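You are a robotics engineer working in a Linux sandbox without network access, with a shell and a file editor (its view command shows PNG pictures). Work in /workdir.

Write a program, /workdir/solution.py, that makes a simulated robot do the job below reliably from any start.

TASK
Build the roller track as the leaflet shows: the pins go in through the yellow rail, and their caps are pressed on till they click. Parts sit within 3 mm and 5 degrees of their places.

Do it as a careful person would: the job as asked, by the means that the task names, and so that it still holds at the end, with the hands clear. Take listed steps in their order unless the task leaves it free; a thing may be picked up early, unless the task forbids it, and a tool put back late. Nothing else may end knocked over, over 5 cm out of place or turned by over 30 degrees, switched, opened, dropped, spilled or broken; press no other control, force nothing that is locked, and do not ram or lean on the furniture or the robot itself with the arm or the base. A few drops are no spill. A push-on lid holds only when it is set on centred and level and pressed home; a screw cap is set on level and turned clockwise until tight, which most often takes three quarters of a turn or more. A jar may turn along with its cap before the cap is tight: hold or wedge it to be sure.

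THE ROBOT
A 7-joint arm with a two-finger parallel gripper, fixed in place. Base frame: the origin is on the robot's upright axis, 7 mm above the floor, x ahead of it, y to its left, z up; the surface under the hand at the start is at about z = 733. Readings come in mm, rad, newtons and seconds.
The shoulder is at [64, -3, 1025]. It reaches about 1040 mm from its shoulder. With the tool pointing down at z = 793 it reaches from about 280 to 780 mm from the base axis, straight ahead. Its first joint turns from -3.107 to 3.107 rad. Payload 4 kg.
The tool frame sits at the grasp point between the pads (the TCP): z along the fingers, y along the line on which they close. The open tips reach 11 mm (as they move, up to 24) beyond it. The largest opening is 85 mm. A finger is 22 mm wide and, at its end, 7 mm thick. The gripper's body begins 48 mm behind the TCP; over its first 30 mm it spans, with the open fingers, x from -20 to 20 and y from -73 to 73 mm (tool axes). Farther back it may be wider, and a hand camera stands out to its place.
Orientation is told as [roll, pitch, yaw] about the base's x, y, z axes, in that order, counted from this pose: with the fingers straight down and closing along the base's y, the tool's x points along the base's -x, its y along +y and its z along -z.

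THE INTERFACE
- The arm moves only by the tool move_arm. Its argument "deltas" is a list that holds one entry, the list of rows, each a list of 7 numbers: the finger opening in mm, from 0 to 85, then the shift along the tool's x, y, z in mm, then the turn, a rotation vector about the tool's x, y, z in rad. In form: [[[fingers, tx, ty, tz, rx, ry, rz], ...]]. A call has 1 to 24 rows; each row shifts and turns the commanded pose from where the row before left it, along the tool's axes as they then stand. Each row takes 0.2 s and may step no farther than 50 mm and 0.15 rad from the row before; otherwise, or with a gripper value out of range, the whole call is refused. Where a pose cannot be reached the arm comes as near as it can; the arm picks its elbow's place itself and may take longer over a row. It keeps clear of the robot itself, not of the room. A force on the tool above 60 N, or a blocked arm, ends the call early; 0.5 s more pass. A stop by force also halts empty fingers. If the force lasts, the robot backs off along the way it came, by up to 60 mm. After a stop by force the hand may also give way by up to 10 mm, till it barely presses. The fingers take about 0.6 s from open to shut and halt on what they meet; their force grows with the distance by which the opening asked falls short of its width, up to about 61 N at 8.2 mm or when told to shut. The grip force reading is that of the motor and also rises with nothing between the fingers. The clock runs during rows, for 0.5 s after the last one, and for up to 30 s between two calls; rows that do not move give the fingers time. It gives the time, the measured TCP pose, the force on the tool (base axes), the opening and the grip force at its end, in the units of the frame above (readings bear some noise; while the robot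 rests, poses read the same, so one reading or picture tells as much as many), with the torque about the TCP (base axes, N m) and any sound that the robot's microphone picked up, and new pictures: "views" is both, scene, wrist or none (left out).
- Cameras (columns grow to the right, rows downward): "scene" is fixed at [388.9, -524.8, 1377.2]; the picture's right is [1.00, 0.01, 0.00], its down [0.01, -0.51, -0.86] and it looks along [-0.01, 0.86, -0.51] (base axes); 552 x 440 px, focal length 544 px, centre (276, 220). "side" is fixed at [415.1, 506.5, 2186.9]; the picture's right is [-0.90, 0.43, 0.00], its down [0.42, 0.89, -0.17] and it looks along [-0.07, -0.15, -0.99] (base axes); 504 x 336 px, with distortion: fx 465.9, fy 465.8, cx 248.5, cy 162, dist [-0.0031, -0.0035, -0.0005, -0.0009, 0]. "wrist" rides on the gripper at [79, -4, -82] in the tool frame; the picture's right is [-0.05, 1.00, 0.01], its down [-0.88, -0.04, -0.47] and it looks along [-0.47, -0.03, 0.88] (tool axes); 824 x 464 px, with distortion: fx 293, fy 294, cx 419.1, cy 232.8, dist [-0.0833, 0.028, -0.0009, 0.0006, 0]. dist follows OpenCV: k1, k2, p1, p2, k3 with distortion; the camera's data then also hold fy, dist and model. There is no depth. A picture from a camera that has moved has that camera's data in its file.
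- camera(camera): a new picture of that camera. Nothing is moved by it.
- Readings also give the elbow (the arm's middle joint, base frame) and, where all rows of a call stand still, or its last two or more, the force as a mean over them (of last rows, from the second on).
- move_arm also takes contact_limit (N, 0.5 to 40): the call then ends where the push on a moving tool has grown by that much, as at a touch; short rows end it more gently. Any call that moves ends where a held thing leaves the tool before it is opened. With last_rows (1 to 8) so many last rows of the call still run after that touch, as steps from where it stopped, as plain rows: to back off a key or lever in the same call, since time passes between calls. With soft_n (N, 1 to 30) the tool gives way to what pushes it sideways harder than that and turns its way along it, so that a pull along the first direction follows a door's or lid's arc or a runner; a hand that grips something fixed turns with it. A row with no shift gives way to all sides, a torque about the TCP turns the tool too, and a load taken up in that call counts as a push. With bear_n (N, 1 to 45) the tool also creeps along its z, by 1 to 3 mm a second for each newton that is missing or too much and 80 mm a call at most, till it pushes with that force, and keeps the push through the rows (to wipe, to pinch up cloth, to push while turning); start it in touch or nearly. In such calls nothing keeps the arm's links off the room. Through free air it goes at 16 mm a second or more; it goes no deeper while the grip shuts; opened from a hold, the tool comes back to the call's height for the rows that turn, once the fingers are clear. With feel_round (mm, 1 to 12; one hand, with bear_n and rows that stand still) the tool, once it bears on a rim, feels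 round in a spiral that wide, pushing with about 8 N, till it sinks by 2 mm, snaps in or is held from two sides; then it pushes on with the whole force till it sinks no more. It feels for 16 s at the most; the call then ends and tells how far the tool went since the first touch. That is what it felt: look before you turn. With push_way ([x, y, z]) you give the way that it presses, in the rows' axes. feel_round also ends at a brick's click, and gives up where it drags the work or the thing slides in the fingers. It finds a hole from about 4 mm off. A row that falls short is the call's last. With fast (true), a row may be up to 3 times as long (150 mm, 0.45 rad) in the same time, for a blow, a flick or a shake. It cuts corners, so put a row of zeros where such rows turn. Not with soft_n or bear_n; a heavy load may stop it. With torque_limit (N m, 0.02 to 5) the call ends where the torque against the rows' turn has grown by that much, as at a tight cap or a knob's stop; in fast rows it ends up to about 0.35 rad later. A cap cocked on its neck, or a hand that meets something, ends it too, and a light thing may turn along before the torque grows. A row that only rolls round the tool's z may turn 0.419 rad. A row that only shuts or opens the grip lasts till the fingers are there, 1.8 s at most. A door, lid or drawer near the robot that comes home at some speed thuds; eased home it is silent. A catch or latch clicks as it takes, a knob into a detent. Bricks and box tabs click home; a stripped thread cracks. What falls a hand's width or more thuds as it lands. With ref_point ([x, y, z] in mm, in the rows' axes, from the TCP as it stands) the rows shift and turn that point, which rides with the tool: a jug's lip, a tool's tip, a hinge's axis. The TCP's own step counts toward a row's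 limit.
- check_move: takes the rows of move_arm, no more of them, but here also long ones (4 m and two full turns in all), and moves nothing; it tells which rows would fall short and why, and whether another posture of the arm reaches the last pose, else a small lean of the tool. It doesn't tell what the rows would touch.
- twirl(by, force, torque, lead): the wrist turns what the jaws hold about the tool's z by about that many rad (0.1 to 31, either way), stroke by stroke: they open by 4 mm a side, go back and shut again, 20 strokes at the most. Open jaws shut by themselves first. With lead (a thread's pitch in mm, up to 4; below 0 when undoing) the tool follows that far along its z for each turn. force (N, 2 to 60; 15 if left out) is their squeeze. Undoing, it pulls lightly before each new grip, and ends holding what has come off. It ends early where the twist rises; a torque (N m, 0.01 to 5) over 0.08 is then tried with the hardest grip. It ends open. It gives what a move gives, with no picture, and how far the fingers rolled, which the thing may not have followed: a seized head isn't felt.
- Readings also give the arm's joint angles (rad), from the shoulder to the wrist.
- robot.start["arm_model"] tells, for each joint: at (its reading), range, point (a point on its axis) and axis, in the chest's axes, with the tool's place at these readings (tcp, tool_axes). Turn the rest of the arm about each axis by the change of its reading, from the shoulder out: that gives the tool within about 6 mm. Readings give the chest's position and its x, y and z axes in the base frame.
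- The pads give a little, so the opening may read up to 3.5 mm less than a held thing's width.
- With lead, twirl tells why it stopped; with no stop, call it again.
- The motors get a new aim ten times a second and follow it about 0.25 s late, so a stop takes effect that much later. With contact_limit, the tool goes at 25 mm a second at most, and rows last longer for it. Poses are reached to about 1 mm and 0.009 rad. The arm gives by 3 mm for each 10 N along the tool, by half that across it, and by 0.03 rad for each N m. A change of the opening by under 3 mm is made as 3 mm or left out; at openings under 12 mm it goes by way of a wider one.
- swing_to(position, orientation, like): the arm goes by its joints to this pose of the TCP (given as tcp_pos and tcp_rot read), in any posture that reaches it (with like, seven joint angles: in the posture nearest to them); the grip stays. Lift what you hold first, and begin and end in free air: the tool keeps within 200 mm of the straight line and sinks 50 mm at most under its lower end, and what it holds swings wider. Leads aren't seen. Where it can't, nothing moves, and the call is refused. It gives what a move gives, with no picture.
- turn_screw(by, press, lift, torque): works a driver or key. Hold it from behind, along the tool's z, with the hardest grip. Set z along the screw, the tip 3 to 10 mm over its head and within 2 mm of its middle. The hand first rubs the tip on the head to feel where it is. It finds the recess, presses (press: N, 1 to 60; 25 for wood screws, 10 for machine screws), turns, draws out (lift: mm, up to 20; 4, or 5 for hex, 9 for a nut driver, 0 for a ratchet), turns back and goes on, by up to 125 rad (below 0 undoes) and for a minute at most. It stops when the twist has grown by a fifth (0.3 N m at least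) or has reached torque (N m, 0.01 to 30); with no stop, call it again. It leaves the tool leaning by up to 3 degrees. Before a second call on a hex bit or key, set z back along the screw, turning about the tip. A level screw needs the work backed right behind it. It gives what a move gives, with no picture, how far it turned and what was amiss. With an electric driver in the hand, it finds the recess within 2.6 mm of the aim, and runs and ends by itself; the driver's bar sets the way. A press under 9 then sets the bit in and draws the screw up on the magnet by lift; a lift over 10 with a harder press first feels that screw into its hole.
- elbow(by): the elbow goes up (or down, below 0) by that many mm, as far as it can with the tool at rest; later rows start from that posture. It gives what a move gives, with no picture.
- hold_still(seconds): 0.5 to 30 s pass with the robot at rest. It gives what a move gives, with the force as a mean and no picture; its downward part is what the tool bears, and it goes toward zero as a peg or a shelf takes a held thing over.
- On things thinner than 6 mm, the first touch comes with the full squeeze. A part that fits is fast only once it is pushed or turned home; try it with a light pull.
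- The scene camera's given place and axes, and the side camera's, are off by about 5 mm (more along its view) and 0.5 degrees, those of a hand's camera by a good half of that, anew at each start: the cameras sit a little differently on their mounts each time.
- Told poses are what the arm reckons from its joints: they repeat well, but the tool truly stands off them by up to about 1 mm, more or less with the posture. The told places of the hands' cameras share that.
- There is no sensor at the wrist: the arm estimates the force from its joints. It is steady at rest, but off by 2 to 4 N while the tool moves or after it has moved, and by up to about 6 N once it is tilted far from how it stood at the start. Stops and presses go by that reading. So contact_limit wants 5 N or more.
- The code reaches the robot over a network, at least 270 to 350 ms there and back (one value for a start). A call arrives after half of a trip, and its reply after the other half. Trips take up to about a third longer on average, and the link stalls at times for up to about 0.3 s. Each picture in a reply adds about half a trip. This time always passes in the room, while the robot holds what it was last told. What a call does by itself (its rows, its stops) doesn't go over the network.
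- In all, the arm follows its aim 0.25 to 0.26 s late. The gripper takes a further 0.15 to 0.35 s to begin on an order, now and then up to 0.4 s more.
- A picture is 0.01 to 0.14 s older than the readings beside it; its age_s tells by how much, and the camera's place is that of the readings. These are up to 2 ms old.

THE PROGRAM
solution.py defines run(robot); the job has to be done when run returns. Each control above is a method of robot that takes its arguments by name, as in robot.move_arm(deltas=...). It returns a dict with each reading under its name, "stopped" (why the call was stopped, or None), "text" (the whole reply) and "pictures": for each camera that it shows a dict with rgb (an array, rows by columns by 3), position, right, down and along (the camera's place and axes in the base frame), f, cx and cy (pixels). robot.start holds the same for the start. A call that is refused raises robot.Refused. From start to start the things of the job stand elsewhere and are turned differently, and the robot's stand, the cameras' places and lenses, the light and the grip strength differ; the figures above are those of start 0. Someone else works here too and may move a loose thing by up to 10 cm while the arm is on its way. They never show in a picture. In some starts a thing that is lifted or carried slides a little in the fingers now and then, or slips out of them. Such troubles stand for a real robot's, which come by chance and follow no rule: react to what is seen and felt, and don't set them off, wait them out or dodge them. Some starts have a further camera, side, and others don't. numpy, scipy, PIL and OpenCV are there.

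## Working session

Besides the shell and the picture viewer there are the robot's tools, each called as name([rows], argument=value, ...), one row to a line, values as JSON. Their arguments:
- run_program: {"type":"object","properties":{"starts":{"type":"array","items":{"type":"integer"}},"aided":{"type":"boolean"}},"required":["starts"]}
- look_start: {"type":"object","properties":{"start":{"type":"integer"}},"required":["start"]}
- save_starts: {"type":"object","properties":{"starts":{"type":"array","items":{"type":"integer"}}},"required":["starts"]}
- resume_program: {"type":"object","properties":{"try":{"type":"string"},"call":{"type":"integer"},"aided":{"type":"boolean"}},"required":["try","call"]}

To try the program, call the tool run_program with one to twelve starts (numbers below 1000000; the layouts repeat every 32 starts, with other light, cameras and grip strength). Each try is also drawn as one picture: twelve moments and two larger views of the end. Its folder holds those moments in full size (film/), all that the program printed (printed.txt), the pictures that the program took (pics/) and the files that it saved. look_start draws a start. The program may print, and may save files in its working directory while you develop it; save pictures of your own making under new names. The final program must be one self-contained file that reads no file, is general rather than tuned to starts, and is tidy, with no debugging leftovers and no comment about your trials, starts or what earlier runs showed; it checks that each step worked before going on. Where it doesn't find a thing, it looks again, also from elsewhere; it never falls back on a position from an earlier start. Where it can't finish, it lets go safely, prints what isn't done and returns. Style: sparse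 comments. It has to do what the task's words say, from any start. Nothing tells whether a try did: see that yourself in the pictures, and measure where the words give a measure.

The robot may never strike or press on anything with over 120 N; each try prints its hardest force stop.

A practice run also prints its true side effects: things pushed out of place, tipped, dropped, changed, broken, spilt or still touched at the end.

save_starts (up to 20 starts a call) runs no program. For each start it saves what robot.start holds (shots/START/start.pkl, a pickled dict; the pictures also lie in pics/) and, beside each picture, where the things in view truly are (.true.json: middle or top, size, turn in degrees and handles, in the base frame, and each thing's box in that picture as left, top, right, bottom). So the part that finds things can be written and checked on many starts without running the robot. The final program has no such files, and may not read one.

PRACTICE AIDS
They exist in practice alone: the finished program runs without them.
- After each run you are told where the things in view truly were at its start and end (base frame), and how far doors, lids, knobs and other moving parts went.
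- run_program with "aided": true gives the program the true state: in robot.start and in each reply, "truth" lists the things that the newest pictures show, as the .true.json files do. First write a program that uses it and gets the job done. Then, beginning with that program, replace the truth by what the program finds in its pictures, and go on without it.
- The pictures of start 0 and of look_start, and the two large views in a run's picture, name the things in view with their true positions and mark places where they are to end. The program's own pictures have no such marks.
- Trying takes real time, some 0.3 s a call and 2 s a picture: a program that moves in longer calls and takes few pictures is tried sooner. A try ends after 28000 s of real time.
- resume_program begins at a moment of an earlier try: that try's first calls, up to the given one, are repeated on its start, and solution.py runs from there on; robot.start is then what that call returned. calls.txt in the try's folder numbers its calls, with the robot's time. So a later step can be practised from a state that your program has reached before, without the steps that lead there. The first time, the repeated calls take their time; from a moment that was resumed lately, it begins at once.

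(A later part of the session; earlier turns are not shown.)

```bash
cd /workdir && cat src/a_base.py src/d_arm.py
```

```text
"""Builds the roller track: rollers into the cradles, pins through the yellow rail, caps on."""
import re
from itertools import combinations, product

import cv2
import numpy as np
from scipy import ndimage
from scipy.spatial.transform import Rotation

UP = np.array([0.0, 0.0, 1.0])
FINGERS_DOWN = np.diag([-1.0, 1.0, -1.0])
TOLD_TABLE = 733.0
rad = np.radians


# ---------------------------------------------------------------- geometry

def unit(v):
    v = np.asarray(v, float)
    return v / np.maximum(np.linalg.norm(v, axis=-1, keepdims=True), 1e-9)


def turn(rotvec):
    return cv2.Rodrigues(np.asarray(rotvec, float))[0]


def level(yaw):
    return np.array([np.cos(yaw), np.sin(yaw), 0.0])


def sloping(yaw, slope):
    return level(yaw) * np.cos(slope) + UP * np.sin(slope)


def heading(v):
    return np.arctan2(v[1], v[0])


def angle_between(a, b):
    return np.arccos(np.clip(unit(a) @ unit(b), -1, 1))


def axes_of(rpy):
    return Rotation.from_euler("xyz", rpy).as_matrix() @ FINGERS_DOWN


def rpy_of(axes):
    return Rotation.from_matrix(axes @ FINGERS_DOWN).as_euler("xyz")


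def tip_reach(opening):
    """How far the finger tips stand beyond the TCP; they swing on 57 mm links."""
    return 24.2 - 57 + np.sqrt(57 ** 2 - (opening / 2 - 5.5) ** 2)


def gripper_solids(opening):
    """Corner points of convex pieces that cover the gripper, in the tool frame."""
    tip, half = tip_reach(opening), opening / 2
    pieces = [
        [(11, half, tip), (11, half + 7.5, tip), (11, half, tip - 39), (11, half + 7.5, tip - 39)],
        [(8, half + 6, tip - 3), (8, half + 13, tip - 3), (8, half + 6, tip - 40), (8, half + 16, tip - 40)],
        [(14, half + 1, tip - 38), (20, half + 13, tip - 38), (20, half + 1, tip - 46),
         (20, 5, -76), (20, 20, -76)],
        [(14, half + 10, tip - 42), (14, half + 32, tip - 42), (14, 54 + 0.5 * half, -60), (14, 20, -70)],
        [(24, 0, -54), (24, 24, -54), (38, 0, -68), (38, 38, -68)],
    ]
    return [np.array([(sx * x, sy * y, z) for x, y, z in piece for sx in (-1, 1)], float)
            for piece in pieces for sy in (-1, 1)]


# ---------------------------------------------------------------- pictures

class View:
    """A picture with its camera. `mount` corrects the told place and axes of the hand camera."""

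    def __init__(self, reply, camera="wrist", mount=np.zeros(6)):
        pic = reply["pictures"][camera]
        self.rgb = cv2.GaussianBlur(np.asarray(pic["rgb"], np.float32), (0, 0), 0.6)
        self.focal = np.array([pic["f"], pic.get("fy", pic["f"])], float)
        self.centre = np.array([pic["cx"], pic["cy"]], float) - 0.5
        self.dist = np.array(pic.get("dist", np.zeros(5)), float)
        u, _, vt = np.linalg.svd(np.array([pic["right"], pic["down"], pic["along"]], float).T)
        self.told = np.array(pic["position"], float), u @ vt
        self.tcp, self.tool = np.array(reply["tcp_pos"], float), axes_of(reply["tcp_rot"])
        self.remount(mount)
        self.free = np.ones(self.rgb.shape[:2], np.uint8)
        if camera == "wrist":
            for solid in gripper_solids(reply["gripper_width"]):
                self.hide(solid @ self.tool.T + self.tcp, 1 if mount.any() else 9)

    def remount(self, mount):
        self.eye = self.told[0] + self.told[1] @ mount[:3]
        self.axes = self.told[1] @ turn(mount[3:])

    def as_if_mounted(self, points, mount):
        """Points that look from here as the given ones would with another mount."""
        seen = ((points - self.told[0]) @ self.told[1] - mount[:3]) @ turn(mount[3:])
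        return seen @ self.axes.T + self.eye

    def hide(self, points, margin=2):
        hull = cv2.convexHull(self.project(points).round().astype(np.int32))
        cv2.fillConvexPoly(self.free, hull, 0)
        cv2.polylines(self.free, [hull], True, 0, 2 * margin - 1)

    def project(self, points):
        q = (np.asarray(points, float) - self.eye) @ self.axes
        depth = np.maximum(q[..., 2], 0.3 * np.hypot(q[..., 0], q[..., 1]) + 1e-6)
        x, y = q[..., 0] / depth, q[..., 1] / depth
        k1, k2, p1, p2, k3 = self.dist
        r2 = np.minimum(x * x + y * y, 4.0)
        k = 1 + r2 * (k1 + r2 * (k2 + r2 * k3))
        return np.stack([x * k + 2 * p1 * x * y + p2 * (r2 + 2 * x * x),
                         y * k + p1 * (r2 + 2 * y * y) + 2 * p2 * x * y], -1) * self.focal + self.centre

    def rays(self, uv):
        matrix = np.array([[self.focal[0], 0, self.centre[0]], [0, self.focal[1], self.centre[1]], [0, 0, 1]])
        flat = cv2.undistortPoints(np.asarray(uv, float).reshape(-1, 1, 2), matrix, self.dist).reshape(-1, 2)
        return unit(np.c_[flat, np.ones(len(flat))] @ self.axes.T)

    def sees(self, uv, border=3):
        h, w = self.free.shape
        x, y = uv[..., 0].round().astype(int), uv[..., 1].round().astype(int)
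        inside = (x >= border) & (x < w - border) & (y >= border) & (y < h - border)
        return inside & (self.free[y.clip(0, h - 1), x.clip(0, w - 1)] > 0)

    def colour(self, uv):
        grid = np.asarray(uv, np.float32).reshape(len(uv), -1, 2)
        out = cv2.remap(self.rgb, grid, None, cv2.INTER_CUBIC, borderMode=cv2.BORDER_REPLICATE)
        return np.maximum(out, 0).reshape(*np.shape(uv)[:-1], 3)

    def plan(self, height, middle, half, cell):
        """The picture as a map of a level plane: colours, where it is seen, and the cells' places."""
        ticks = np.arange(-half, half + cell / 2, cell)
        x, y = np.meshgrid(middle[0] + ticks, middle[1] + ticks)
        places = np.dstack([x, y, np.full_like(x, height)])
        uv = self.project(places)
        return self.colour(uv), self.sees(uv), places


class Outline:
    """A model's visible edge points at x: how they move with x, and the colours across each of them."""

    def __init__(self, model, views, x, units, reach):
        self.reach, self.offsets = reach, np.arange(-reach, reach + 0.1, 0.5)
        across = np.arange(-reach - 0.5, reach + 0.6, 0.5)[:, None]
        nudges = 1e-3 * np.diag(units)[units > 0]
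        moves, strips = [np.zeros((0, len(nudges)))], [np.zeros((0, len(across), 3), np.float32)]
        for view in views:
            points, tangents, shown = model(x, view, True)
            uv = view.project(points)
            shown = shown & view.sees(uv)
            if shown.any():
                uv = uv[shown]
                normal = unit(view.project(points[shown] + 0.2 * tangents[shown]) - uv)[:, ::-1] * [1, -1]
                nudged = [model(x + nudge, view, False)[shown] for nudge in nudges]
                moves.append(((view.project(nudged) - uv) * normal).sum(2).T / 1e-3)
                strips.append(view.colour(uv[:, None] + normal[:, None] * across))
        self.moves, self.strips = np.vstack(moves), np.vstack(strips)

    @staticmethod
    def change(strips):
        return np.linalg.norm(strips[:, 2:] - strips[:, :-2], axis=2)

    def contrast(self):
        return self.change(self.strips) / (0.6 * np.sqrt(self.strips.mean((1, 2)) + 15))[:, None]

    def search(self, strayed):
        """The step, out of many scattered ones, that puts most points on edges of brightness and of hue."""
        hue = np.log(self.strips + 15)
        slopes = self.contrast(), self.change(hue - hue.mean(2, keepdims=True)) / 0.04
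        evidence = sum(share * (slope == ndimage.maximum_filter1d(slope, 7)) * slope ** 2 / (1 + slope ** 2)
                       for share, slope in zip((0.4, 0.6), slopes))
        random, rows, size = np.random.default_rng(0), np.arange(len(evidence)), (1200, len(strayed))
        best = np.zeros((1, len(strayed)))
        for spread, blur, keep in ((1, 4, 60), (0.35, 3, 30), (0.18, 2, 15), (0.08, 2, 1)):
            steps = np.vstack([best, np.resize(best, size) + spread * random.normal(size=size)])
            smooth = np.pad(2.5 * blur * ndimage.gaussian_filter1d(evidence, blur), ((0, 0), (1, 1)))
            columns = np.clip(2 * (steps @ self.moves.T + self.reach) + 1.5, 0, smooth.shape[1] - 1).astype(int)
            merit = smooth[rows, columns].mean(1) - 0.003 * ((steps + strayed) ** 2).sum(1)
            best = steps[np.argsort(-merit)[:keep]]
        return best[0], merit.max()

    def refine(self, strayed, shade=None):
        """The step toward the nearest edges, and the share of the points that then lie on one."""
        slope = self.contrast() if shade is None else self.change(shade(self.strips)[..., None])
        before, here, after, offsets = slope[:, :-2], slope[:, 1:-1], slope[:, 2:], self.offsets[1:-1]
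        merit = np.sqrt(here) * ((here >= before) & (here > after)) * np.exp(-0.8 * (offsets / self.reach) ** 2)
        best = np.arange(len(slope)), merit.argmax(1)
        a, b, c = before[best], here[best], after[best]
        offset = offsets[best[1]] + np.clip(0.25 * (c - a) / np.maximum(2 * b - a - c, 1e-6), -0.5, 0.5)
        trust = (merit[best] > 0) * b ** 2 / (1 + b ** 2)
        step = np.zeros(len(strayed))
        for width in np.linspace(0.7, 0.2, 5) * self.reach:
            weight = trust / (1 + ((self.moves @ step - offset) / width) ** 2) ** 2 / (0.4 * self.reach) ** 2
            weighted = self.moves.T * weight
            step = np.linalg.solve(weighted @ self.moves + np.eye(len(step)), weighted @ offset - strayed)
        return step, np.mean(trust * (np.abs(self.moves @ step - offset) < 0.8))


def fit_edges(model, views, start, slack, searches=0, shade=None):
    """Moves a model's parameters, each by about its slack, till it lies on the edges in the views.

    It gets near by scattered searches or by the edges of shade(rgb). Also returns the share of edges found.
    """
    x, slack, support = np.array(start, float), np.array(slack, float), 0.0
    stages = [(40, Outline.search, ())] * searches
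    if shade is not None:
        stages += [(reach, Outline.refine, (shade,)) for reach in (16, 14, 12, 9, 7, 5, 4)]
    stages += [(reach, Outline.refine, ()) for reach in (3, 2.5, 2, 2)]
    free = slack > 0
    for reach, method, extra in stages:
        outline = Outline(model, views, x, slack, reach)
        if len(outline.moves) < 15:
            return x, 0.0
        step, support = method(outline, (x - start)[free] / slack[free], *extra)
        x[free] += step * slack[free]
    return x, support


# ---------------------------------------------------------------- the arm

class Setback(Exception):
    """A step did not work out and may be tried again."""


class Dropped(Setback):
    """The part has left the fingers."""


HAND_HULL = np.array([(x, side * y, z) for side in (-1, 1) for x, y, z in [
    (11, 32, 24), (-11, 32, 24), (20, 73, -55), (-20, 73, -55), (85, 20, -75), (110, 20, -95),
    (82, 48, -140), (-58, 20, -85), (35, 35, -220), (-35, 35, -220)]], float)


def hand(yaw, lean=0.0, roll=0.0):
    """Tool axes with the camera looking toward yaw; lean tips the fingers that way, roll turns about it."""
    return Rotation.from_euler("ZXY", [yaw, roll, -lean]).as_matrix() @ FINGERS_DOWN


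class Arm:
    UPPER_ARM, FOREARM, WRIST_TO_TCP = 421.0, 314.0, 310.0

    def __init__(self, robot):
        self.robot, self.last = robot, robot.start
        self.mount, self.clicked, self.loaded = np.zeros(6), False, False
        self.opening = min(85.0, self.last["gripper_width"])
        self.shoulder = np.array(self.last["chest position"]) + np.r_[self.last["arm_model"]["point"][0][:2], 0]
        self.aim, self.aim_axes = self.tcp, self.axes

    @property
    def tcp(self):
        return np.array(self.last["tcp_pos"], float)

    @property
    def axes(self):
        return axes_of(self.last["tcp_rot"])

    @property
    def force(self):
        return np.array(self.last.get("mean force", self.last["contact_force"]), float)

    @property
    def width(self):
        return self.last["gripper_width"]

    def follow(self, poses, step=45.0, rest=0, **options):
        """Moves through (place, axes) poses. Returns why it ended early, or None."""
        rows, first_axes = [], self.aim_axes
        for place, axes in poses:
            shift, twist = place - self.aim, Rotation.from_matrix(self.aim_axes.T @ axes).as_rotvec()
            count = int(max(np.linalg.norm(shift) / step, np.linalg.norm(twist) / 0.145)) + 1
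            for _ in range(count):
                rows.append([self.opening, *(shift @ self.aim_axes / count), *(twist / count)])
                self.aim_axes = self.aim_axes @ turn(twist / count)
            self.aim = np.array(place, float)
        rows = np.array(rows + [[self.opening] + [0] * 6] * rest, float).tolist()
        views = options.pop("views", None)
        while rows:
            chunk, rows = rows[:24], rows[24:]
            self.last = self.robot.move_arm(deltas=[chunk], **options, **({"views": views} if views and not rows else {}))
            for sound in re.findall("snap|click|pop", str(self.last.get("heard"))):
                self.clicked = sound != "pop"
            ended = self.last["stopped"] or next((key for key in self.last if key.startswith("out of reach")), None)
            if ended:
                straight = "row's line" in ended and np.allclose(first_axes, self.aim_axes, atol=1e-3)
                self.anchor(1, 0 if straight else 1)
            if self.loaded and (self.width < self.opening + 2.5 or "left the tool" in str(ended)):
                self.loaded = False
                self.anchor(1, 1)
                raise Dropped("the part slipped out of the fingers")
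            if ended:
                return ended
        return None

    def anchor(self, place_share, axes_share):
        """Draws the reckoned aim toward the measured pose."""
        self.aim = self.aim + place_share * (self.tcp - self.aim)
        self.aim_axes = self.aim_axes @ turn(axes_share * Rotation.from_matrix(self.aim_axes.T @ self.axes).as_rotvec())

    def go(self, place, axes=None, **options):
        """A move that has to arrive."""
        ended = self.follow([(place, self.aim_axes if axes is None else axes)], **options)
        if ended:
            raise Setback(ended)

    def jaws(self, opening):
        self.opening = float(opening)
        self.follow([], rest=3)

    def look(self):
        if "wrist" not in (self.last.get("pictures") or {}):
            self.follow([], rest=1, views="wrist")
        return View(self.last, "wrist", self.mount)

    def settle(self, place, axes, point=np.zeros(3)):
        """Goes through free air and corrects the aim till a point of the tool truly is where this pose puts it."""
        for share in (0.8, 0.6, 0.5, 0):
            self.go(place, axes, step=12, rest=1, contact_limit=15)
            miss = self.tcp - place + (self.axes - axes) @ point
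            self.aim = self.aim + share * miss
            if np.linalg.norm(miss) < 0.6:
                return

    def spare_reach(self, place, axes):
        """About how many millimetres are left before the elbow or the wrist comes to its end."""
        wrist = place - self.WRIST_TO_TCP * axes[:, 2] - self.shoulder
        span = np.linalg.norm(wrist)
        droop = np.arccos(np.clip((span ** 2 + self.FOREARM ** 2 - self.UPPER_ARM ** 2) / (2 * span * self.FOREARM), -1, 1))
        bend = angle_between(turn(droop * unit(np.cross(UP, wrist))) @ wrist, axes[:, 2])
        return min(self.UPPER_ARM + self.FOREARM - 17 - span, span - 260, 200 * (1.95 - bend))

    def within_reach(self, place, axes):
        """The place, drawn toward the robot as far as it has to be."""
        while self.spare_reach(place, axes) < 0 and np.hypot(*(place - self.shoulder)[:2]) > 300:
            place = place - 5 * level(heading(place - self.shoulder))
        return place

    def polar(self, place, axes, near=-np.pi):
        """A pose as radius, bearing, height, the wrist's twist (taken nearest to `near`) and the tool's tilt."""
        out = place - self.shoulder
        bearing = heading(out)
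        tilt = unit(np.cross(-UP, axes[:, 2])) * angle_between(-UP, axes[:, 2])
        twist = heading(-(turn(-tilt) @ axes)[:, 0]) - bearing
        return np.r_[np.hypot(*out[:2]), bearing, place[2], near + (twist - near + np.pi) % (2 * np.pi) - np.pi,
                     turn(-bearing * UP) @ tilt]

    def from_polar(self, q):
        place = (self.shoulder + q[0] * level(q[1])) * [1, 1, 0] + q[2] * UP
        return place, turn(turn(q[1] * UP) @ q[4:]) @ hand(q[1] + q[3])

    def route(self, place, axes, radius):
        """Poses from here to there that swing and twist no farther out than the radius."""
        start = self.polar(self.aim, self.aim_axes, self.last["joint angles"][6] - np.pi)
        corners = np.array([start, start, self.polar(place, axes), self.polar(place, axes)])
        corners[1:3, 0] = np.minimum(corners[1:3, 0], radius)
        poses = []
        for a, b in zip(corners, corners[1:]):
            change = b - a
            span = np.linalg.norm(change[:3] * [1, max(a[0], b[0]), 1]) / 43
            count = int(np.ceil(max(span, np.linalg.norm([change[1] + change[3], *change[4:]]) / 0.135)))
            poses += [self.from_polar(a + change * (k + 1) / count) for k in range(count)]
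        return poses or [(place, axes)]

    def raise_elbow(self):
        if abs(self.last["joint angles"][2]) > 0.9:
            self.last = self.robot.elbow(by=300)

    def take_posture(self, bearing):
        """Brings the hand high and near, with the elbow up and the wrist in the middle of its range."""
        radius, here, height, twist = self.polar(self.aim, self.aim_axes)[:4]
        upright = np.r_[np.clip(radius, 380, 620), here, max(height, TOLD_TABLE + 250), twist, 0, 0, 0]
        self.follow([(np.r_[self.aim[:2], max(height, TOLD_TABLE + 115)], self.aim_axes)])
        self.follow([self.from_polar(upright)])
        for radius in (400, 340, 460):
            place, axes = self.from_polar(np.r_[radius, bearing, TOLD_TABLE + 330, -np.pi / 2, 0, 0, 0])
            try:
                self.last = self.robot.swing_to(position=place.tolist(), orientation=rpy_of(axes).tolist(),
                                                like=[float(bearing), 0.25, 0, 1.5, 0, 1.4, 1.57])
            except self.robot.Refused:
                continue
            self.anchor(1, 1)
            return
```

```bash
cd /workdir && sed -n 1,380p src/e_job.py
```

```text
# ---------------------------------------------------------------- the job

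ROLLS = rad(sorted(range(-36, 37, 3), key=abs))
SEATS = (3, 2, 1, 0)


class BadGrip(Setback):
    """The part has to be put down and taken anew."""


class Stuck(Exception):
    """The job cannot go on."""


def finger_points(opening):
    """Points on the ends of the fingers, in the tool frame."""
    tip = tip_reach(opening)
    sections = (11, 0, 0), (11, 4, 0), (11, 7.5, 0), (8, 13, 3), (11, 13, 12), (11, 15, 25), (11, 16, 38), (14, 32, 42)
    return np.array([(x * width, side * (opening / 2 + y), tip - back)
                     for side in (-1, 1) for x in np.linspace(-1, 1, 5) for width, y, back in sections])


def roomiest(plans, room):
    """The first plan with room enough, or else the one that lacks least."""
    tried = []
    for plan in plans:
        tried.append((room(plan), plan))
        if tried[-1][0] >= 0:
            break
    return max(tried, key=lambda entry: entry[0])[1]


class Job:
    def __init__(self, robot):
        self.robot, self.arm = robot, Arm(robot)
        self.frame = self.leaflet = self.overview = None
        self.measured = self.inspected = False
        self.cramped = True
        self.grip = self.source = self.fallen = None
        self.tries_left = 0
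        self.guesses, self.neighbours, self.failed_grasps = {}, [], []
        self.done = {ROLLER: set(), PIN: set(), CAP: set()}
        self.beds = {ROLLER: [], PIN: [], CAP: []}
        self.shifted_pins = set()

    # ------------------------------------------------------------ getting about

    def room(self, poses):
        """Millimetres to spare at these poses: in reach, and to the leaflet, the frame and the table."""
        spare, tallest = [], self.frame.table + (47 if len(self.done[ROLLER]) == 4 else 55)
        for place, axes in poses:
            hull = place + HAND_HULL @ axes.T
            body = hull[HAND_HULL[:, 2] < 0]
            if self.arm.loaded:
                hull = np.vstack([hull, self.held(place, axes).at(self.grip[0].half + 10)])
            spare += [self.arm.spare_reach(place, axes), self.leaflet.distance(hull).min() - 10,
                      self.frame.distance(body).min() - 8, body[:, 2].min() - tallest]
        return min(spare)

    def rise(self):
        arm, height = self.arm, self.frame.table + 108
        if arm.aim[2] < height - 4:
            arm.go(arm.within_reach(np.r_[arm.aim[:2], height], arm.aim_axes), step=25)

    def travel(self, place, axes):
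        """Goes over everything that lies on the table, then down to the pose."""
        arm = self.arm
        self.rise()
        over = arm.within_reach(np.r_[place[:2], max(place[2], self.frame.table + 108)], axes)
        route = roomiest((arm.route(over, axes, radius) for radius in range(860, 360, -30)), self.room)
        ended = arm.follow(route, step=25 if arm.loaded else 45)
        if ended:
            raise Setback(ended)
        arm.raise_elbow()
        arm.anchor(0.8, 0.3)
        guard = {"contact_limit": 15} if place[2] < over[2] - 5 else {}
        arm.go(place, axes, step=20, rest=1, views="wrist", **guard)

    def view_from(self, along, across, up, facing, lean=0):
        frame, arm = self.frame, self.arm
        axes = hand(frame.yaw + rad(facing), rad(lean))
        self.travel(arm.within_reach(frame.middle + np.array([along, across, up]) @ frame.axes, axes), axes)
        return arm.look()

    # ------------------------------------------------------------ finding things

    def frame_guesses(self):
        start, arm = self.robot.start, self.arm
        for camera in ("scene", "wrist", "side"):
            if camera in start["pictures"]:
                yield from spot_frames(View(start, camera))
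        for bearing in rad([0, 45, 90, 135, 90, 45, 0, -45, -90, -135]):
            arm.take_posture(bearing)
            yield from spot_frames(arm.look())
            yield from spot_frames(View({**arm.last, **self.robot.camera(camera="scene")}, "scene"))

    def find_frame(self):
        """Measures the frame from all round, and with it how the hand camera truly sits."""
        arm = self.arm
        arm.opening = 85
        for guess in self.frame_guesses():
            self.frame, self.leaflet = guess, Leaflet([], guess)
            views = [self.view_from(0, 30, 160, -90)]
            nearer = spot_frames(views[0], guess.middle, 300)
            if not nearer:
                continue
            self.frame = Frame(fit_edges(frame_model(), views, nearer[0].x, (10, 10, 15, 0.08, 0), shade=rail_shade)[0])
            views += [self.view_from(*station) for station in (
                (0, 65, 65, -90), (0, 65, 62, -90, 25), (-50, 0, 90, 180, -10),
                (0, -30, 120, 90), (0, -65, 65, 90), (0, -65, 62, 90, 25))]
            x, slack = np.r_[self.frame.x, np.zeros(6)], (5, 5, 8, 0.03, 0.04, 3, 3, 3, 0.006, 0.006, 0.006)
            for _ in range(2):
                x, support = fit_edges(frame_model(), views, x, slack, shade=rail_shade)
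            note("frame", x, support)
            if support > 0.65:
                self.frame, arm.mount, self.measured = Frame(x), x[5:], True
                return
        raise Stuck("the frame cannot be found")

    def survey(self, along=0):
        self.arm.opening = 85
        stations = [(along, v, 210, 90 if v < 0 else -90, -5) for v in (-330, -200, -70, 70, 200, 330)]
        if self.frame.local(self.arm.tcp)[1] > 0:
            stations.reverse()
        self.overview, self.guesses = [self.view_from(*station) for station in stations], {}
        leaflet = Leaflet(self.overview, self.frame)
        if leaflet.found:
            self.leaflet = leaflet

    def at_home(self, kind, index, frame=None):
        frame = frame or self.frame
        axis = -frame.across if kind is CAP else frame.across
        return Part(kind, frame.seat(index, kind.home) - 0.5 * UP, axis, frame.scale)

    def fitted_parts(self, *kinds):
        return [self.at_home(kind, index) for kind in kinds or self.done for index in self.done[kind]]

    def seen_at_home(self, kind, index, views):
        home = self.at_home(kind, index)
        part = home.fitted(views, self.frame, (1.5, 0.7, 0, 0.01, 0), 0)
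        note("home", kind.name, index, self.frame.axes @ (part.middle - home.middle), part.support)
        return (part.support > 0.35 and np.linalg.norm(part.middle - home.middle) < 3
                and (kind is PIN or part.has_its_colour(views)))

    def seat_of(self, part):
        """The seat in whose hole this pin is caught or on whose pin this cap sits, if any."""
        across = {PIN: 1 - Frame.HALF_WIDTH, CAP: PIN.home + PIN.half - 2}.get(part.kind)
        return next((index for index in SEATS if across and part.distance(self.frame.seat(index, across)) < 0), None)

    def inspect(self):
        """Looks at the track from both sides and strikes off what is not in its place."""
        self.arm.opening = 85
        yellow, blue = self.view_from(0, -25, 85, 90), self.view_from(0, 25, 85, -90)
        caught = self.seat_of(self.fallen) if self.fallen else None
        for index in SEATS:
            if index in self.done[CAP] and not self.seen_at_home(CAP, index, [blue]):
                self.done[CAP].remove(index)
            if index in self.done[PIN] - self.done[CAP] and not self.seen_at_home(PIN, index, [yellow, blue]):
                self.shifted_pins.add(index)
            if self.seen_at_home(ROLLER, index, [yellow, blue]):
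                self.done[ROLLER].add(index)
            elif index not in self.done[PIN] and index != caught:
                self.done[ROLLER].discard(index)
        self.inspected = True

    def spot_loose(self, kind, views, near=None):
        """Guesses for loose parts; the leaflet's pictures and the fitted parts are left out."""
        guesses, red_parts = [], [] if kind is PIN else self.fitted_parts(ROLLER, CAP)
        for guess, view in sorted(((guess, view) for view in views for guess in spot(kind, view, self.frame, near)),
                                  key=lambda entry: -entry[0][0]):
            sight = guess[1] + np.arange(0, 40, 3)[:, None] * unit(view.eye - guess[1])
            taken = red_parts + [Part(kind, middle, level(yaw), self.frame.scale) for _, middle, yaw in guesses]
            if not self.leaflet.hides(guess[1], view.eye) and all(part.distance(sight).min() > 3 for part in taken):
                guesses.append(guess)
        return guesses

    def guess_from_overview(self, kind):
        """As many likely places as parts are wanted, nearest first, and two less likely ones."""
        shoulder, wanted = self.arm.shoulder, 4 - len(self.done[kind])
        guesses = [guess for guess in self.spot_loose(kind, self.overview) if np.linalg.norm(guess[1] - shoulder) < 950]
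        likely = sorted(guesses[:wanted], key=lambda guess: np.linalg.norm(guess[1] - shoulder))
        if kind is PIN and len(likely) > 2:
            # A pin that lies apart from the row is off its rest and may roll away, so it comes first.
            gaps = [sorted(np.linalg.norm(guess[1] - other[1]) for other in likely)[1] for guess in likely]
            if max(gaps) > 1.2 * np.median(gaps):
                likely.insert(0, likely.pop(np.argmax(gaps)))
        if kind is CAP and len(likely) > 1:
            crosswise = heading(likely[0][1] - likely[-1][1]) + np.pi / 2
            likely = [(score, middle, crosswise) for score, middle, _ in likely]
        if self.fallen and self.fallen.kind is kind:
            place = np.r_[self.fallen.middle[:2], self.frame.table + kind.rest]
            likely = [(1, place, self.fallen.yaw)] + sorted(likely, key=lambda guess: np.linalg.norm(guess[1] - place))
        note("guesses", kind.name, [(round(g[0], 2), g[1][:2]) for g in likely + guesses[wanted:wanted + 2]])
        return likely + guesses[wanted:wanted + 2]

    def look_over(self, kind, guess):
        """Views of a place, from nearly above and from both sides, and the loose parts that they show."""
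        arm, (_, middle, yaw) = self.arm, guess
        stations = ([(30, 0, 135), (-20, 55, 105), (-20, -55, 105)] if kind is PIN else
                    [(55, 0, 100), (5, 50, 78), (5, -50, 78)])

        def poses(way, roll, spread):
            axes, lowest = hand(way, 0, roll), self.frame.table + 108 + 25 * abs(np.sin(roll))
            places = [middle + ahead * level(way) + spread * aside * level(way + np.pi / 2) - back * axes[:, 2]
                      for ahead, aside, back in stations]
            return [(place - axes[:, 2] * max(lowest - place[2], 0) / np.cos(roll), axes) for place in places]

        ways = sorted((yaw, yaw + np.pi), key=lambda way: level(way) @ arm.aim_axes[:, 0])
        if self.frame.distance(middle) < 40:
            ways.sort(key=lambda way: level(way) @ self.frame.across * self.frame.local(middle)[1])
        arm.opening, views = 80, []
        for place, axes in roomiest((poses(way, roll, spread) for spread in (1, 0.7) for roll in ROLLS for way in ways),
                                    self.room):
            self.travel(arm.within_reach(place, axes), axes)
            views.append(arm.look())
        guesses = sorted(self.spot_loose(kind, views[:1], middle)[:5], key=lambda g: np.linalg.norm(g[1] - middle))
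        parts = []
        for guess in guesses[:3] + [guess]:
            if all(other.distance(guess[1]) > 3 for other in parts):
                part = identify(kind, guess, views, self.frame)
                note("   id", round(guess[0], 2), part, part.has_its_colour(views)) if part.support < 0.62 else None
                if (part.support > 0.48 and part.has_its_colour(views) and self.leaflet.distance(part.middle) > 8
                        and part.middle[2] > self.frame.table + 0.5 * kind.radius
                        and all(other.distance(part.middle) > 0 for other in parts + self.fitted_parts(kind))):
                    parts.append(part)
        note("seen", kind.name, middle, parts)
        return views, parts

    def find(self, kind):
        """A loose part that can be taken, and the views of it. Where the known places fail, it surveys anew."""
        for along in (None, 0, -90, 60):
            if along is not None:
                self.survey(along)
            if kind not in self.guesses:
                self.guesses[kind] = self.guess_from_overview(kind)
            guesses, put_off = self.guesses[kind], 0
            while guesses:
                guess = guesses.pop(0)
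                views, parts = self.look_over(kind, guess)
                if not parts:
                    continue
                part, *self.neighbours = sorted(parts, key=lambda part: np.linalg.norm(part.middle - guess[1]))
                guesses[:] = [other for other in guesses if part.distance(other[1]) > 8]
                off_centre = np.hypot(*(part.middle - guess[1])[:2]) > 35
                if self.is_stray_pin(part) and not self.beds[PIN]:
                    self.beds[PIN] = self.rests_beside(part)
                spare = self.grasp_room(roomiest(self.grasps(part), self.grasp_room))
                awkward = spare < 0 and self.neighbours or self.is_stray_pin(part) and not self.beds[PIN]
                if put_off < 3 and (off_centre or awkward and guesses):
                    put_off += 1
                    guesses.insert(0 if off_centre else len(self.neighbours) or 1, (1, part.middle, part.yaw))
                elif spare > -12:
                    return part, views
        raise Stuck(f"no loose {kind.name} can be found within reach")

    # ------------------------------------------------------------ holding things

    def held(self, place=None, axes=None):
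        """The part in the fingers, with the tool at this pose or where it is now."""
        kind, middle, axis = self.grip
        if place is None:
            place, axes = self.arm.tcp, self.arm.axes
        return Part(kind, place + axes @ middle, axes @ axis, self.frame.scale)

    def keep_grip(self, part):
        self.grip = part.kind, (part.middle - self.arm.tcp) @ self.arm.axes, part.axis @ self.arm.axes

    def pose_for(self, middle, axis, up):
        """The tool's pose that gives the held part this place and axis, with the hand toward `up`."""
        _, offset, own_axis = self.grip
        bases = []
        for ahead, over in ((axis, up), (own_axis, -UP)):
            side = unit(np.cross(over, ahead))
            bases.append(np.array([ahead, side, np.cross(ahead, side)]))
        axes = bases[0].T @ bases[1]
        return middle - axes @ offset, axes

    def on_rest(self, part):
        return abs(part.middle[2] - self.frame.table - part.kind.rest * part.scale) < 4 and abs(part.slope) < 0.1

    def is_stray_pin(self, part):
        return part.kind is PIN and not self.on_rest(part) and self.seat_of(part) is None

    def rests_beside(self, pin):
        """The empty rest that this pin has fallen from, if its neighbours in the row tell of one."""
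        row = [other for other in self.neighbours if self.on_rest(other)]
        if not row:
            return []
        side, ahead = np.cross(UP, row[0].axis), row[0].axis
        rest = row[0].moved(side * np.copysign(52 * pin.scale, (pin.middle - row[0].middle) @ side)
                            + ahead * np.median([(other.middle - row[0].middle) @ ahead for other in row]))
        return [rest] if all(other.distance(rest.middle) > 17 for other in self.neighbours) else []

    def grasps(self, part):
        """Ways to take a part as (place, axes, its width there), plainest first. A pin is fitted by its head;
        one that is off its rest is first taken by the shaft, to be laid on a rest."""
        kind, width, failures = part.kind, 2 * part.kind.radius * part.scale, len(self.failed_grasps)
        along, usual_lean, deepest, free_depth, firm_depth = {
            ROLLER: ((0, 15, -15)[failures % 3], 0, 11, 22, 0), PIN: (-56, rad(20), 7, 17, 5.5),
            CAP: (-6.7, 0, 8, 22, 0)}[kind]
        shaft_place = (0, -10, 12)[(failures + self.is_stray_pin(part)) % 3]
        if kind is PIN and shaft_place and self.beds[PIN] and self.seat_of(part) is None:
            along, usual_lean, firm_depth, width = shaft_place, 0, 0, 14 * part.scale
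        if not self.on_rest(part):
            free_depth = width / 2 - 1.5
        ways = [(end.yaw, end.slope + usual_lean + extra, 2 * abs(extra))
                for end in ([part] if kind is PIN else [part, part.flipped()])
                for extra in rad([0, -6, 6, -12, 12, -20, 20, -30, 30, -40])]
        if kind is CAP and abs(part.slope) > 1.1:
            along, free_depth = 6 * np.sign(part.slope), 14.5 * part.scale
            ways = [(self.frame.yaw + way, lean, -2 * abs(lean + 0.1))
                    for way in rad(np.arange(0, 360, 30)) for lean in rad([-48, -43, -38, -30, -20, 36, 31, 26, 18, 8])]
        choices = []
        for (way, lean, cost), roll in product(ways, ROLLS):
            corner = 11 * abs(np.sin(lean))
            depth = min(deepest, free_depth - corner - (width / 2 + 13) * abs(np.sin(roll)))
            if kind is CAP and self.on_rest(part):
                depth = min(depth, 3.8 - corner)
            if depth > 1.3:
                cost += abs(roll) + 0.25 * max(firm_depth - depth, 0) + 0.05 * level(way) @ self.arm.aim_axes[:, 0]
                choices.append((cost, way, lean, roll, depth))
        for _, way, lean, roll, depth in sorted(choices):
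            axes = turn(roll * part.axis) @ hand(way, lean)
            yield part.at(along) - (tip_reach(width) - depth) * axes[:, 2], axes, width

    def hover(self, place, axes):
        """The pose from which the fingers go straight to a grasp, with their tips above the track."""
        return place - max(50, (self.frame.table + 68 - place[2]) / -axes[2, 2] + 24) * axes[:, 2], axes

    def grasp_room(self, grasp):
        place, axes, width = grasp
        over = self.hover(place, axes)
        fingers = np.vstack([stop + finger_points(width + 8) @ axes.T for stop in np.linspace(place, over[0], 6)])
        gaps = [self.frame.rail_distance(fingers)] + [part.distance(fingers) for part in self.neighbours + self.fitted_parts()]
        spare = min(self.room([(place, axes), over]), np.min(gaps) - 1, 0)
        failures = sum(np.linalg.norm(place - old_place) < 6 and abs((axes * old_axes).sum(0)).min() > 0.99
                       for old_place, old_axes in self.failed_grasps)
        return spare - 3 * failures

    def pick(self, kind):
        arm = self.arm
        part, views = self.find(kind)
        self.guesses[kind].insert(0, (1, part.middle, part.yaw))
        if kind is CAP:
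            part = mouth_forward(part, views, self.frame)
        place, axes, width = roomiest(self.grasps(part), self.grasp_room)
        arm.opening = width + 24
        self.travel(*self.hover(place, axes))
        views.append(arm.look())
        in_all = mouth_forward(part, views, self.frame) if kind is CAP else part.fitted(views, self.frame)
        part = in_all.fitted(views[-1:], self.frame, (0.5, 0.5, 0, 0, 0), 0)
        note("pick", kind.name, in_all, part.support)
        if part.support < max(0.25, 0.5 * in_all.support):
            raise Setback(f"the {kind.name} is no longer where it was")
        place, axes, width = roomiest(self.grasps(part), self.grasp_room)
        note("grasp", np.degrees(Rotation.from_matrix(axes @ FINGERS_DOWN).as_euler("ZXY")), self.grasp_room((place, axes, width)))
        over, arm.opening = self.hover(place, axes), width + 8
        if angle_between(axes[:, 0], arm.aim_axes[:, 0]) > 0.5:
            self.travel(*over)
        try:
            self.close_on(part, place, axes, width)
        except Setback:
            self.failed_grasps.append((place, axes))
            arm.jaws(width + 8)
            arm.follow([over], step=15)
            raise
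        self.guesses[kind].pop(0)
        self.source, self.fallen = part, None
        if self.on_rest(part) and kind is not CAP:
            self.beds[kind].insert(0, part)
            if kind is PIN:
                self.beds[CAP].append(Part(CAP, part.at(5) - 6 * UP, np.cross(UP, part.axis), part.scale))
        if self.seat_of(part) is None:
            arm.go(arm.aim - 12 * axes[:, 2] if abs(part.slope) > 0.1 else arm.aim + 12 * UP, step=6)
            arm.go(*over, step=20)
        elif kind is CAP:
            self.shifted_pins.add(self.seat_of(part))
            across = self.frame.across
```

```bash
cd /workdir && sed -n 381,740p src/e_job.py
```

```text
            arm.follow([self.pose_for(part.middle + out * across, -across, -axes[:, 2]) for out in (0, 20)], step=3)

    def close_on(self, part, place, axes, width):
        arm, kind = self.arm, part.kind
        least_bite = {ROLLER: (6, 2), PIN: (4, 2.5), CAP: (np.inf, np.inf)}[kind][len(self.failed_grasps) > 2]
        through = unit(axes[:, 2] - (axes[:, 2] @ part.axis) * part.axis)

        def check_depth():
            bite = (arm.tcp + tip_reach(width) * axes[:, 2] - part.middle) @ through
            if (place - arm.tcp) @ axes[:, 2] > 2.3 and bite < least_bite:
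                raise Setback(f"the fingers met something beside the {kind.name}")

        arm.settle(place - (kind.radius + 14) * axes[:, 2], axes)
        if arm.follow([(place, axes)], contact_limit=8):
            note("met", (place - arm.tcp) @ axes)
            arm.go(arm.aim - 0.5 * axes[:, 2])
        check_depth()
        arm.jaws(width - 7 if kind is ROLLER else 0)
        note("grip", arm.width, width, arm.last["gripper_force"], (arm.tcp - place) @ axes, arm.force)
        check_depth()
        if not width - 3 < arm.width < width + 1.2:
            raise Setback(f"the fingers did not close on the {kind.name}")
        self.keep_grip(part)
        self.grip = kind, self.grip[1] * [1, 0, 1], unit(self.grip[2] * [1, 0, 1])
        arm.loaded, self.failed_grasps = True, []
        by_the_shaft = width < 1.5 * kind.radius
        self.tries_left = 0 if by_the_shaft else 3

    def check_hold(self):
        """Sees how the part sits in the fingers now, and whether it can be fitted like that."""
        view, before = self.arm.look(), self.held()
        part = find_in_hand(before, view, self.frame)
        note("hold", part.kind.name, self.frame.axes @ (part.middle - before.middle), np.degrees(part.slope - before.slope), part, self.arm.width)
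        if part.support < 0.42 or not part.has_its_colour([view]) or part.distance(view.tcp + 20 * view.tool[:, 2]) > 3:
            raise BadGrip(f"the {part.kind.name} has left the finger tips")
        self.keep_grip(part)
        if part.kind is PIN and before.slope - part.slope > rad(17):
            self.arm.follow([(self.arm.aim - 30 * UP, self.arm.aim_axes)], contact_limit=6)
            self.release(6)
            raise Dropped("the pin hung loose in the fingers and was set down")
        if not self.tries_left or part.kind is CAP and angle_between(part.axis, before.axis) > rad(20):
            raise BadGrip(f"the {part.kind.name} cannot be fitted as it is held")

    def frame_from_here(self):
        """The frame as it appears in this posture of the arm."""
        model = frame_model(set(SEATS) - self.done[ROLLER])
        x, support = fit_edges(model, [self.arm.look()], self.frame.x, (0.5, 0.5, 0.2, 0.002, 0))
        return Frame(x) if support > 0.5 and np.linalg.norm(x[:3] - self.frame.middle) < 1.5 else self.frame

    def upright_for(self, goals):
        """The way up for the hand, as near to upright as lets it take the part through these (middle, axis)."""
        def room(up):
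            return self.room(self.pose_for(*goal, up) for goal in goals) - 3

        up = roomiest((turn(roll * self.frame.across) @ UP for roll in ROLLS), room)
        if room(up) < -12:
            raise BadGrip("the hand has no room with the part held like this")
        return up

    def release(self, by):
        arm = self.arm
        arm.loaded = False
        arm.jaws(arm.width + by)
        arm.follow([(arm.aim - 35 * arm.aim_axes[:, 2], arm.aim_axes)], step=15)

    def put_back(self):
        """Lays the held part down as level as the hand can: on a free rest, a cap between the posts of a pin's."""
        arm, kind = self.arm, self.source.kind
        beds = self.beds[kind] or [self.source]

        def poses(bed, way, tilt, roll):
            lowest = bed.middle + kind.half * abs(np.sin(tilt)) * UP
            return [self.pose_for(lowest + lift * UP, sloping(way, tilt), turn(roll * level(way)) @ UP)
                    for lift in (35, 10, -0.5)]

        plans = ((bed, bed.yaw + way, tilt, roll) for tilt in ROLLS for roll in ROLLS
                 for bed in beds for way in ([0] if kind is PIN else [0, np.pi]))
        plan = roomiest(plans, lambda plan: self.room(poses(*plan)))
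        over, near, down = poses(*plan)
        beds.sort(key=lambda bed: bed is plan[0])
        self.travel(*over)
        arm.settle(*near)
        arm.follow([down], step=2, contact_limit=6)
        note("put back", self.held(), np.degrees(plan[2:]))
        if kind in self.guesses:
            self.guesses[kind].insert(0, (1, plan[0].middle, plan[0].yaw))
        self.release(6)

    # ------------------------------------------------------------ the three steps

    def lay_roller(self, index):
        arm = self.arm
        way = np.copysign(1, self.held().axis @ self.frame.across)
        goal = self.frame.seat(index) + 42 * UP, way * self.frame.across
        up = self.upright_for([goal, (self.frame.seat(index), goal[1])])
        self.travel(*self.pose_for(*goal, up))
        self.check_hold()
        frame = self.frame_from_here()
        for aside in (0, 1.2, -1.2, 2.4, -2.4):
            seat = frame.seat(index, aside)
            arm.settle(*self.pose_for(seat + 28 * UP, way * frame.across, up))
            arm.follow([self.pose_for(seat - 1.5 * UP, way * frame.across, up)], contact_limit=7)
            note("lowered", aside, frame.local(self.held().middle), frame.axes @ arm.force)
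            if frame.local(self.held().middle)[2] < 4:
                break
        else:
            raise Setback("the roller does not go down between the rails")
        self.release(8)
        if not self.seen_at_home(ROLLER, index, [arm.look()]):
            raise Dropped("the roller does not lie in its cradles")
        self.done[ROLLER].add(index)

    def insert_pin(self, index):
        arm, frame = self.arm, self.frame

        def entered(depth, aside=0, above=0):
            """The head starts high, over whatever lies beside the frame, and sinks as the pin goes in."""
            axis = unit(frame.across - UP * np.interp(depth, (8, 20, 40), (0.07, 0.025, 0)))
            hole = frame.seat(index, -Frame.HALF_WIDTH) + aside * frame.along + above * UP
            return hole + (depth - PIN.half) * frame.scale * axis, axis

        def depth_now():
            return frame.local(self.held().at(PIN.half))[1] + Frame.HALF_WIDTH

        def push_to(depth, step, *offset):
            """Goes on after a bump for as long as the pin gains ground."""
            for _ in range(8):
                start = depth_now()
                stops = [d for d in (8, 20, 40) if start + 2 < d < depth] + [depth]
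                bumped = arm.follow([self.pose_for(*entered(d, *offset), up) for d in stops], step=step,
                                    contact_limit=4 + 3 * step)
                note("pin in", depth_now(), offset, frame.axes @ arm.force)
                if not bumped or depth_now() < start + 0.7:
                    return

        before_rail = entered(-22, -22 if index else 22, 9)
        up = self.upright_for([before_rail, entered(-4), entered(40), entered(104)])
        if self.seat_of(self.held()) is None:
            self.travel(*self.pose_for(*before_rail, up))
            self.check_hold()
            frame = self.frame_from_here()
            up = self.upright_for([before_rail, entered(-4), entered(40), entered(104)])
            for offset in ((0, 0), (0, 3), (0, -3), (3, 0), (-3, 0)):
                arm.settle(*self.pose_for(*entered(-4, *offset), up), self.grip[1] + PIN.half * frame.scale * self.grip[2])
                push_to(14, 2, *offset)
                if depth_now() > 10:
                    break
        else:
            arm.follow([self.pose_for(*entered(depth_now()), up)], step=2, contact_limit=16)
            push_to(depth_now() + 10, 2)
        if depth_now() > 10:
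            head = self.held().at(-52)
            axis = unit(frame.seat(index, 2 - Frame.HALF_WIDTH) - head) if depth_now() < 50 else self.held().axis
            self.keep_grip(Part(PIN, head + 52 * frame.scale * axis, axis, frame.scale))
            try:
                push_to(99, 4)
            except Dropped:
                if depth_now() < 60:
                    raise
        if arm.loaded and depth_now() < 80:
            arm.follow([self.pose_for(*entered(d), up) for d in (40, 20, 8, -14) if d < depth_now()], step=6)
            raise Setback("the pin does not go in")
        run_up = max(30, 118 - depth_now())
        self.release(12)
        self.done[PIN].add(index)
        self.shifted_pins.add(index)
        self.push_pin_home(index, run_up)

    def push_pin_home(self, index, run_up=35):
        """Pushes on the head with the edge of the fingers, and in small circles if the pin catches in the blue
        rail. A held cap stays behind that edge."""
        arm, frame = self.arm, self.frame
        facing, aside = (np.sign(self.grip[2][0]), arm.width / 2 + 4) if arm.loaded else (1, 0)
        head = self.at_home(PIN, index).at(-PIN.half) - 11 * frame.across
        plans = ([(head + way - axes @ [0, aside, tip_reach(0) - 5], axes)
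                  for way in (30 * UP - run_up * frame.across, -run_up * frame.across, 0)]
                 for axes in (hand(frame.yaw + facing * np.pi / 2, 0, roll) for roll in ROLLS))
        over, behind, (home, axes) = roomiest(plans, self.room)
        arm.opening = 0
        self.travel(*over)
        arm.go(*behind, contact_limit=8)
        circles = [7 * np.sin(phase) * frame.along + 5 * np.cos(phase) * UP for phase in np.linspace(0, 4 * np.pi, 17)]
        for attempt, beyond in enumerate((6, 3, 6, 10, 6, 16, 22)):
            shifts = [-(14 + beyond) * frame.across, *circles, 0] if attempt else [0]
            arm.follow([(home + beyond * frame.across + shift, axes) for shift in shifts], step=6, rest=2)
            short = (head - arm.tcp) @ frame.across
            note("pushed", short, frame.axes @ arm.force)
            if short < 1.3:
                break
        arm.go(arm.aim - 14 * frame.across, step=10)
        arm.go(*over, step=20)
        if short < -5:
            self.done[PIN].discard(index)
        if not -5 <= short < 2:
            raise Setback("the pin is not felt at home")
        self.shifted_pins.discard(index)

    def press_cap(self, index):
        arm, frame, tilt = self.arm, self.frame, rad(25)

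        def hooked(tilt, up):
            """The cap, tilted so that the upper edge of its bore rests on the pin just past the pin's taper."""
            axis = -frame.across * np.cos(tilt) - up * np.sin(tilt)
            over = up * np.cos(tilt) - frame.across * np.sin(tilt)
            rest = self.at_home(PIN, index, frame).at(PIN.half - 6.3) + 7 * frame.scale * up
            return rest - frame.scale * (7.4 * axis + 7.3 * over), axis

        def way_up():
            (middle, axis), home = hooked(tilt, UP), self.at_home(CAP, index)
            up = self.upright_for([(middle + 25 * UP, axis), (middle, axis), (home.middle, home.axis)])
            place, axes = self.pose_for(home.middle, home.axis, up)
            if frame.rail_distance(place + finger_points(arm.width) @ axes.T).min() < 0.5:
                raise BadGrip("the fingers would meet the rail before the cap is home")
            return up

        up = way_up()
        if index in self.shifted_pins:
            self.push_pin_home(index)
        middle, axis = hooked(0, up)
        self.travel(*self.pose_for(middle + 14 * frame.across + 24 * UP, axis, up))
        self.check_hold()
        frame = self.frame_from_here()
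        up = way_up()
        place, axes = self.pose_for(*hooked(tilt, up), up)
        arm.go(place + 9 * frame.across + 20 * up, axes, step=10)
        arm.settle(place + 9 * frame.across + 1.5 * up, axes)
        self.shifted_pins.add(index)
        arm.clicked = False
        try:
            arm.go(place + 1.5 * up, step=3, rest=2)
            arm.go(place - 3.5 * up, step=2, rest=2)
            note("rests", frame.axes @ (arm.tcp - place), frame.axes @ arm.force)
            poses = [self.pose_for(*hooked(angle, up), up) for angle in np.linspace(tilt, 0, 9)[1:]]
            arm.follow([(place - 3.5 * up, axes) for place, axes in poses], rest=2)
            note("level", frame.axes @ (arm.tcp - poses[-1][0]), frame.axes @ arm.force)
            self.press_all_round(frame, up)
        except Setback:
            if not arm.clicked:
                if arm.loaded:
                    arm.follow([(arm.aim + 18 * frame.across, arm.aim_axes)], step=3)
                raise
        self.release(12)
        if not self.seen_at_home(CAP, index, [arm.look()]):
            self.inspected = False
        self.done[CAP].add(index)

    def press_all_round(self, frame, up):
        """Presses the cap on till it clicks. The loose pin would give way to a straight push, so the cap
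        bears on it from each side in turn, slightly askew, which draws the two together."""
        arm, ahead = self.arm, -frame.across
        side = np.cross(up, ahead)
        centre = self.held().at(4.5)

        def pose(advance, load=0, skew=0, phase=0):
            axis = unit(ahead + skew * (np.cos(phase) * up - np.sin(phase) * side))
            shift = advance * ahead + load * (np.cos(phase) * side + 0.7 * np.sin(phase) * up)
            return self.pose_for(centre + shift - 4.5 * frame.scale * axis, axis, up)

        def gone():
            return self.held().at(4.5) - centre

        arm.go(*pose(0, 11, 0.05), step=5, rest=2)
        for load, skew in np.linspace((11, 0.05), (20, 0.075), 12):
            if arm.clicked or gone() @ side > 6:
                break
            start = gone() @ ahead
            arm.follow([pose(start + 0.3 * phase, load, skew, phase) for phase in np.linspace(0, 2 * np.pi, 13)[1:]])
            note("round", load, "now", frame.axes @ gone(), "gap", frame.local(self.held().at(8))[1] - 46, frame.axes @ arm.force, arm.width, "SNAP" * arm.clicked)
        arm.follow([pose(gone() @ ahead)], step=3, rest=2)
        if not arm.clicked:
            raise Setback("the cap did not click")

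    # ------------------------------------------------------------ the whole

    def fit_one(self, kind):
        if self.arm.loaded and (not self.tries_left or self.grip[0] is not kind):
            self.put_back()
        elif not self.arm.loaded:
            self.pick(kind)
        else:
            self.fit_held(kind)

    def fit_held(self, kind):
        self.tries_left -= 1
        index = self.seat_of(self.held())
        if index is None:
            index = next(index for index in SEATS if index not in self.done[kind])
        {ROLLER: self.lay_roller, PIN: self.insert_pin, CAP: self.press_cap}[kind](index)
        if len(self.done[kind]) == 4:
            self.inspected = False

    def take_step(self):
        """Does whatever is due next. False once the track is built and seen to be."""
        kind = next((kind for kind in self.done if len(self.done[kind]) < 4), None)
        if self.cramped:
            self.arm.take_posture(heading(self.arm.tcp - self.arm.shoulder))
            self.cramped = False
        elif not self.measured:
            self.find_frame()
            self.inspected = True
        elif not self.overview:
            self.survey()
        elif not self.inspected:
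            self.inspect()
        elif kind:
            self.fit_one(kind)
        else:
            return False
        return True

    def build(self):
        setbacks = most_fitted = 0
        for _ in range(160):
            try:
                if not self.take_step():
                    return
            except (Setback, self.robot.Refused) as trouble:
                note("SETBACK", str(trouble))
                print(f"Setback: {trouble}")
                setbacks += 1
                if setbacks > 10:
                    raise Stuck(trouble)
                if isinstance(trouble, BadGrip):
                    self.tries_left = 0
                if isinstance(trouble, Dropped):
                    self.fallen, self.overview, self.inspected = self.held(), None, False
                self.arm.anchor(1, 1)
                self.cramped = "out of reach" in str(trouble)
            fitted = len(self.fitted_parts())
            if fitted > most_fitted:
                setbacks, most_fitted = 0, fitted
        raise Stuck("the parts do not stay in place")

    def stand_clear(self):
        """Puts down what is still held and takes the hand away."""
        for _ in range(3):
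            try:
                if self.arm.loaded:
                    self.put_back()
                if self.measured:
                    self.view_from(-40, 25, 170, -90)
                return
            except (Setback, self.robot.Refused):
                self.arm.anchor(1, 1)


def run(robot):
    job = Job(robot)
    try:
        job.build()
        print("The track is built: four rollers, four pins, and four caps that clicked.")
    except Stuck as trouble:
        left = ", ".join(f"{4 - len(seats)} {kind.name}s" for kind, seats in job.done.items())
        print(f"Not finished, as {trouble}. Still to be fitted: {left}.")
    job.stand_clear()
```

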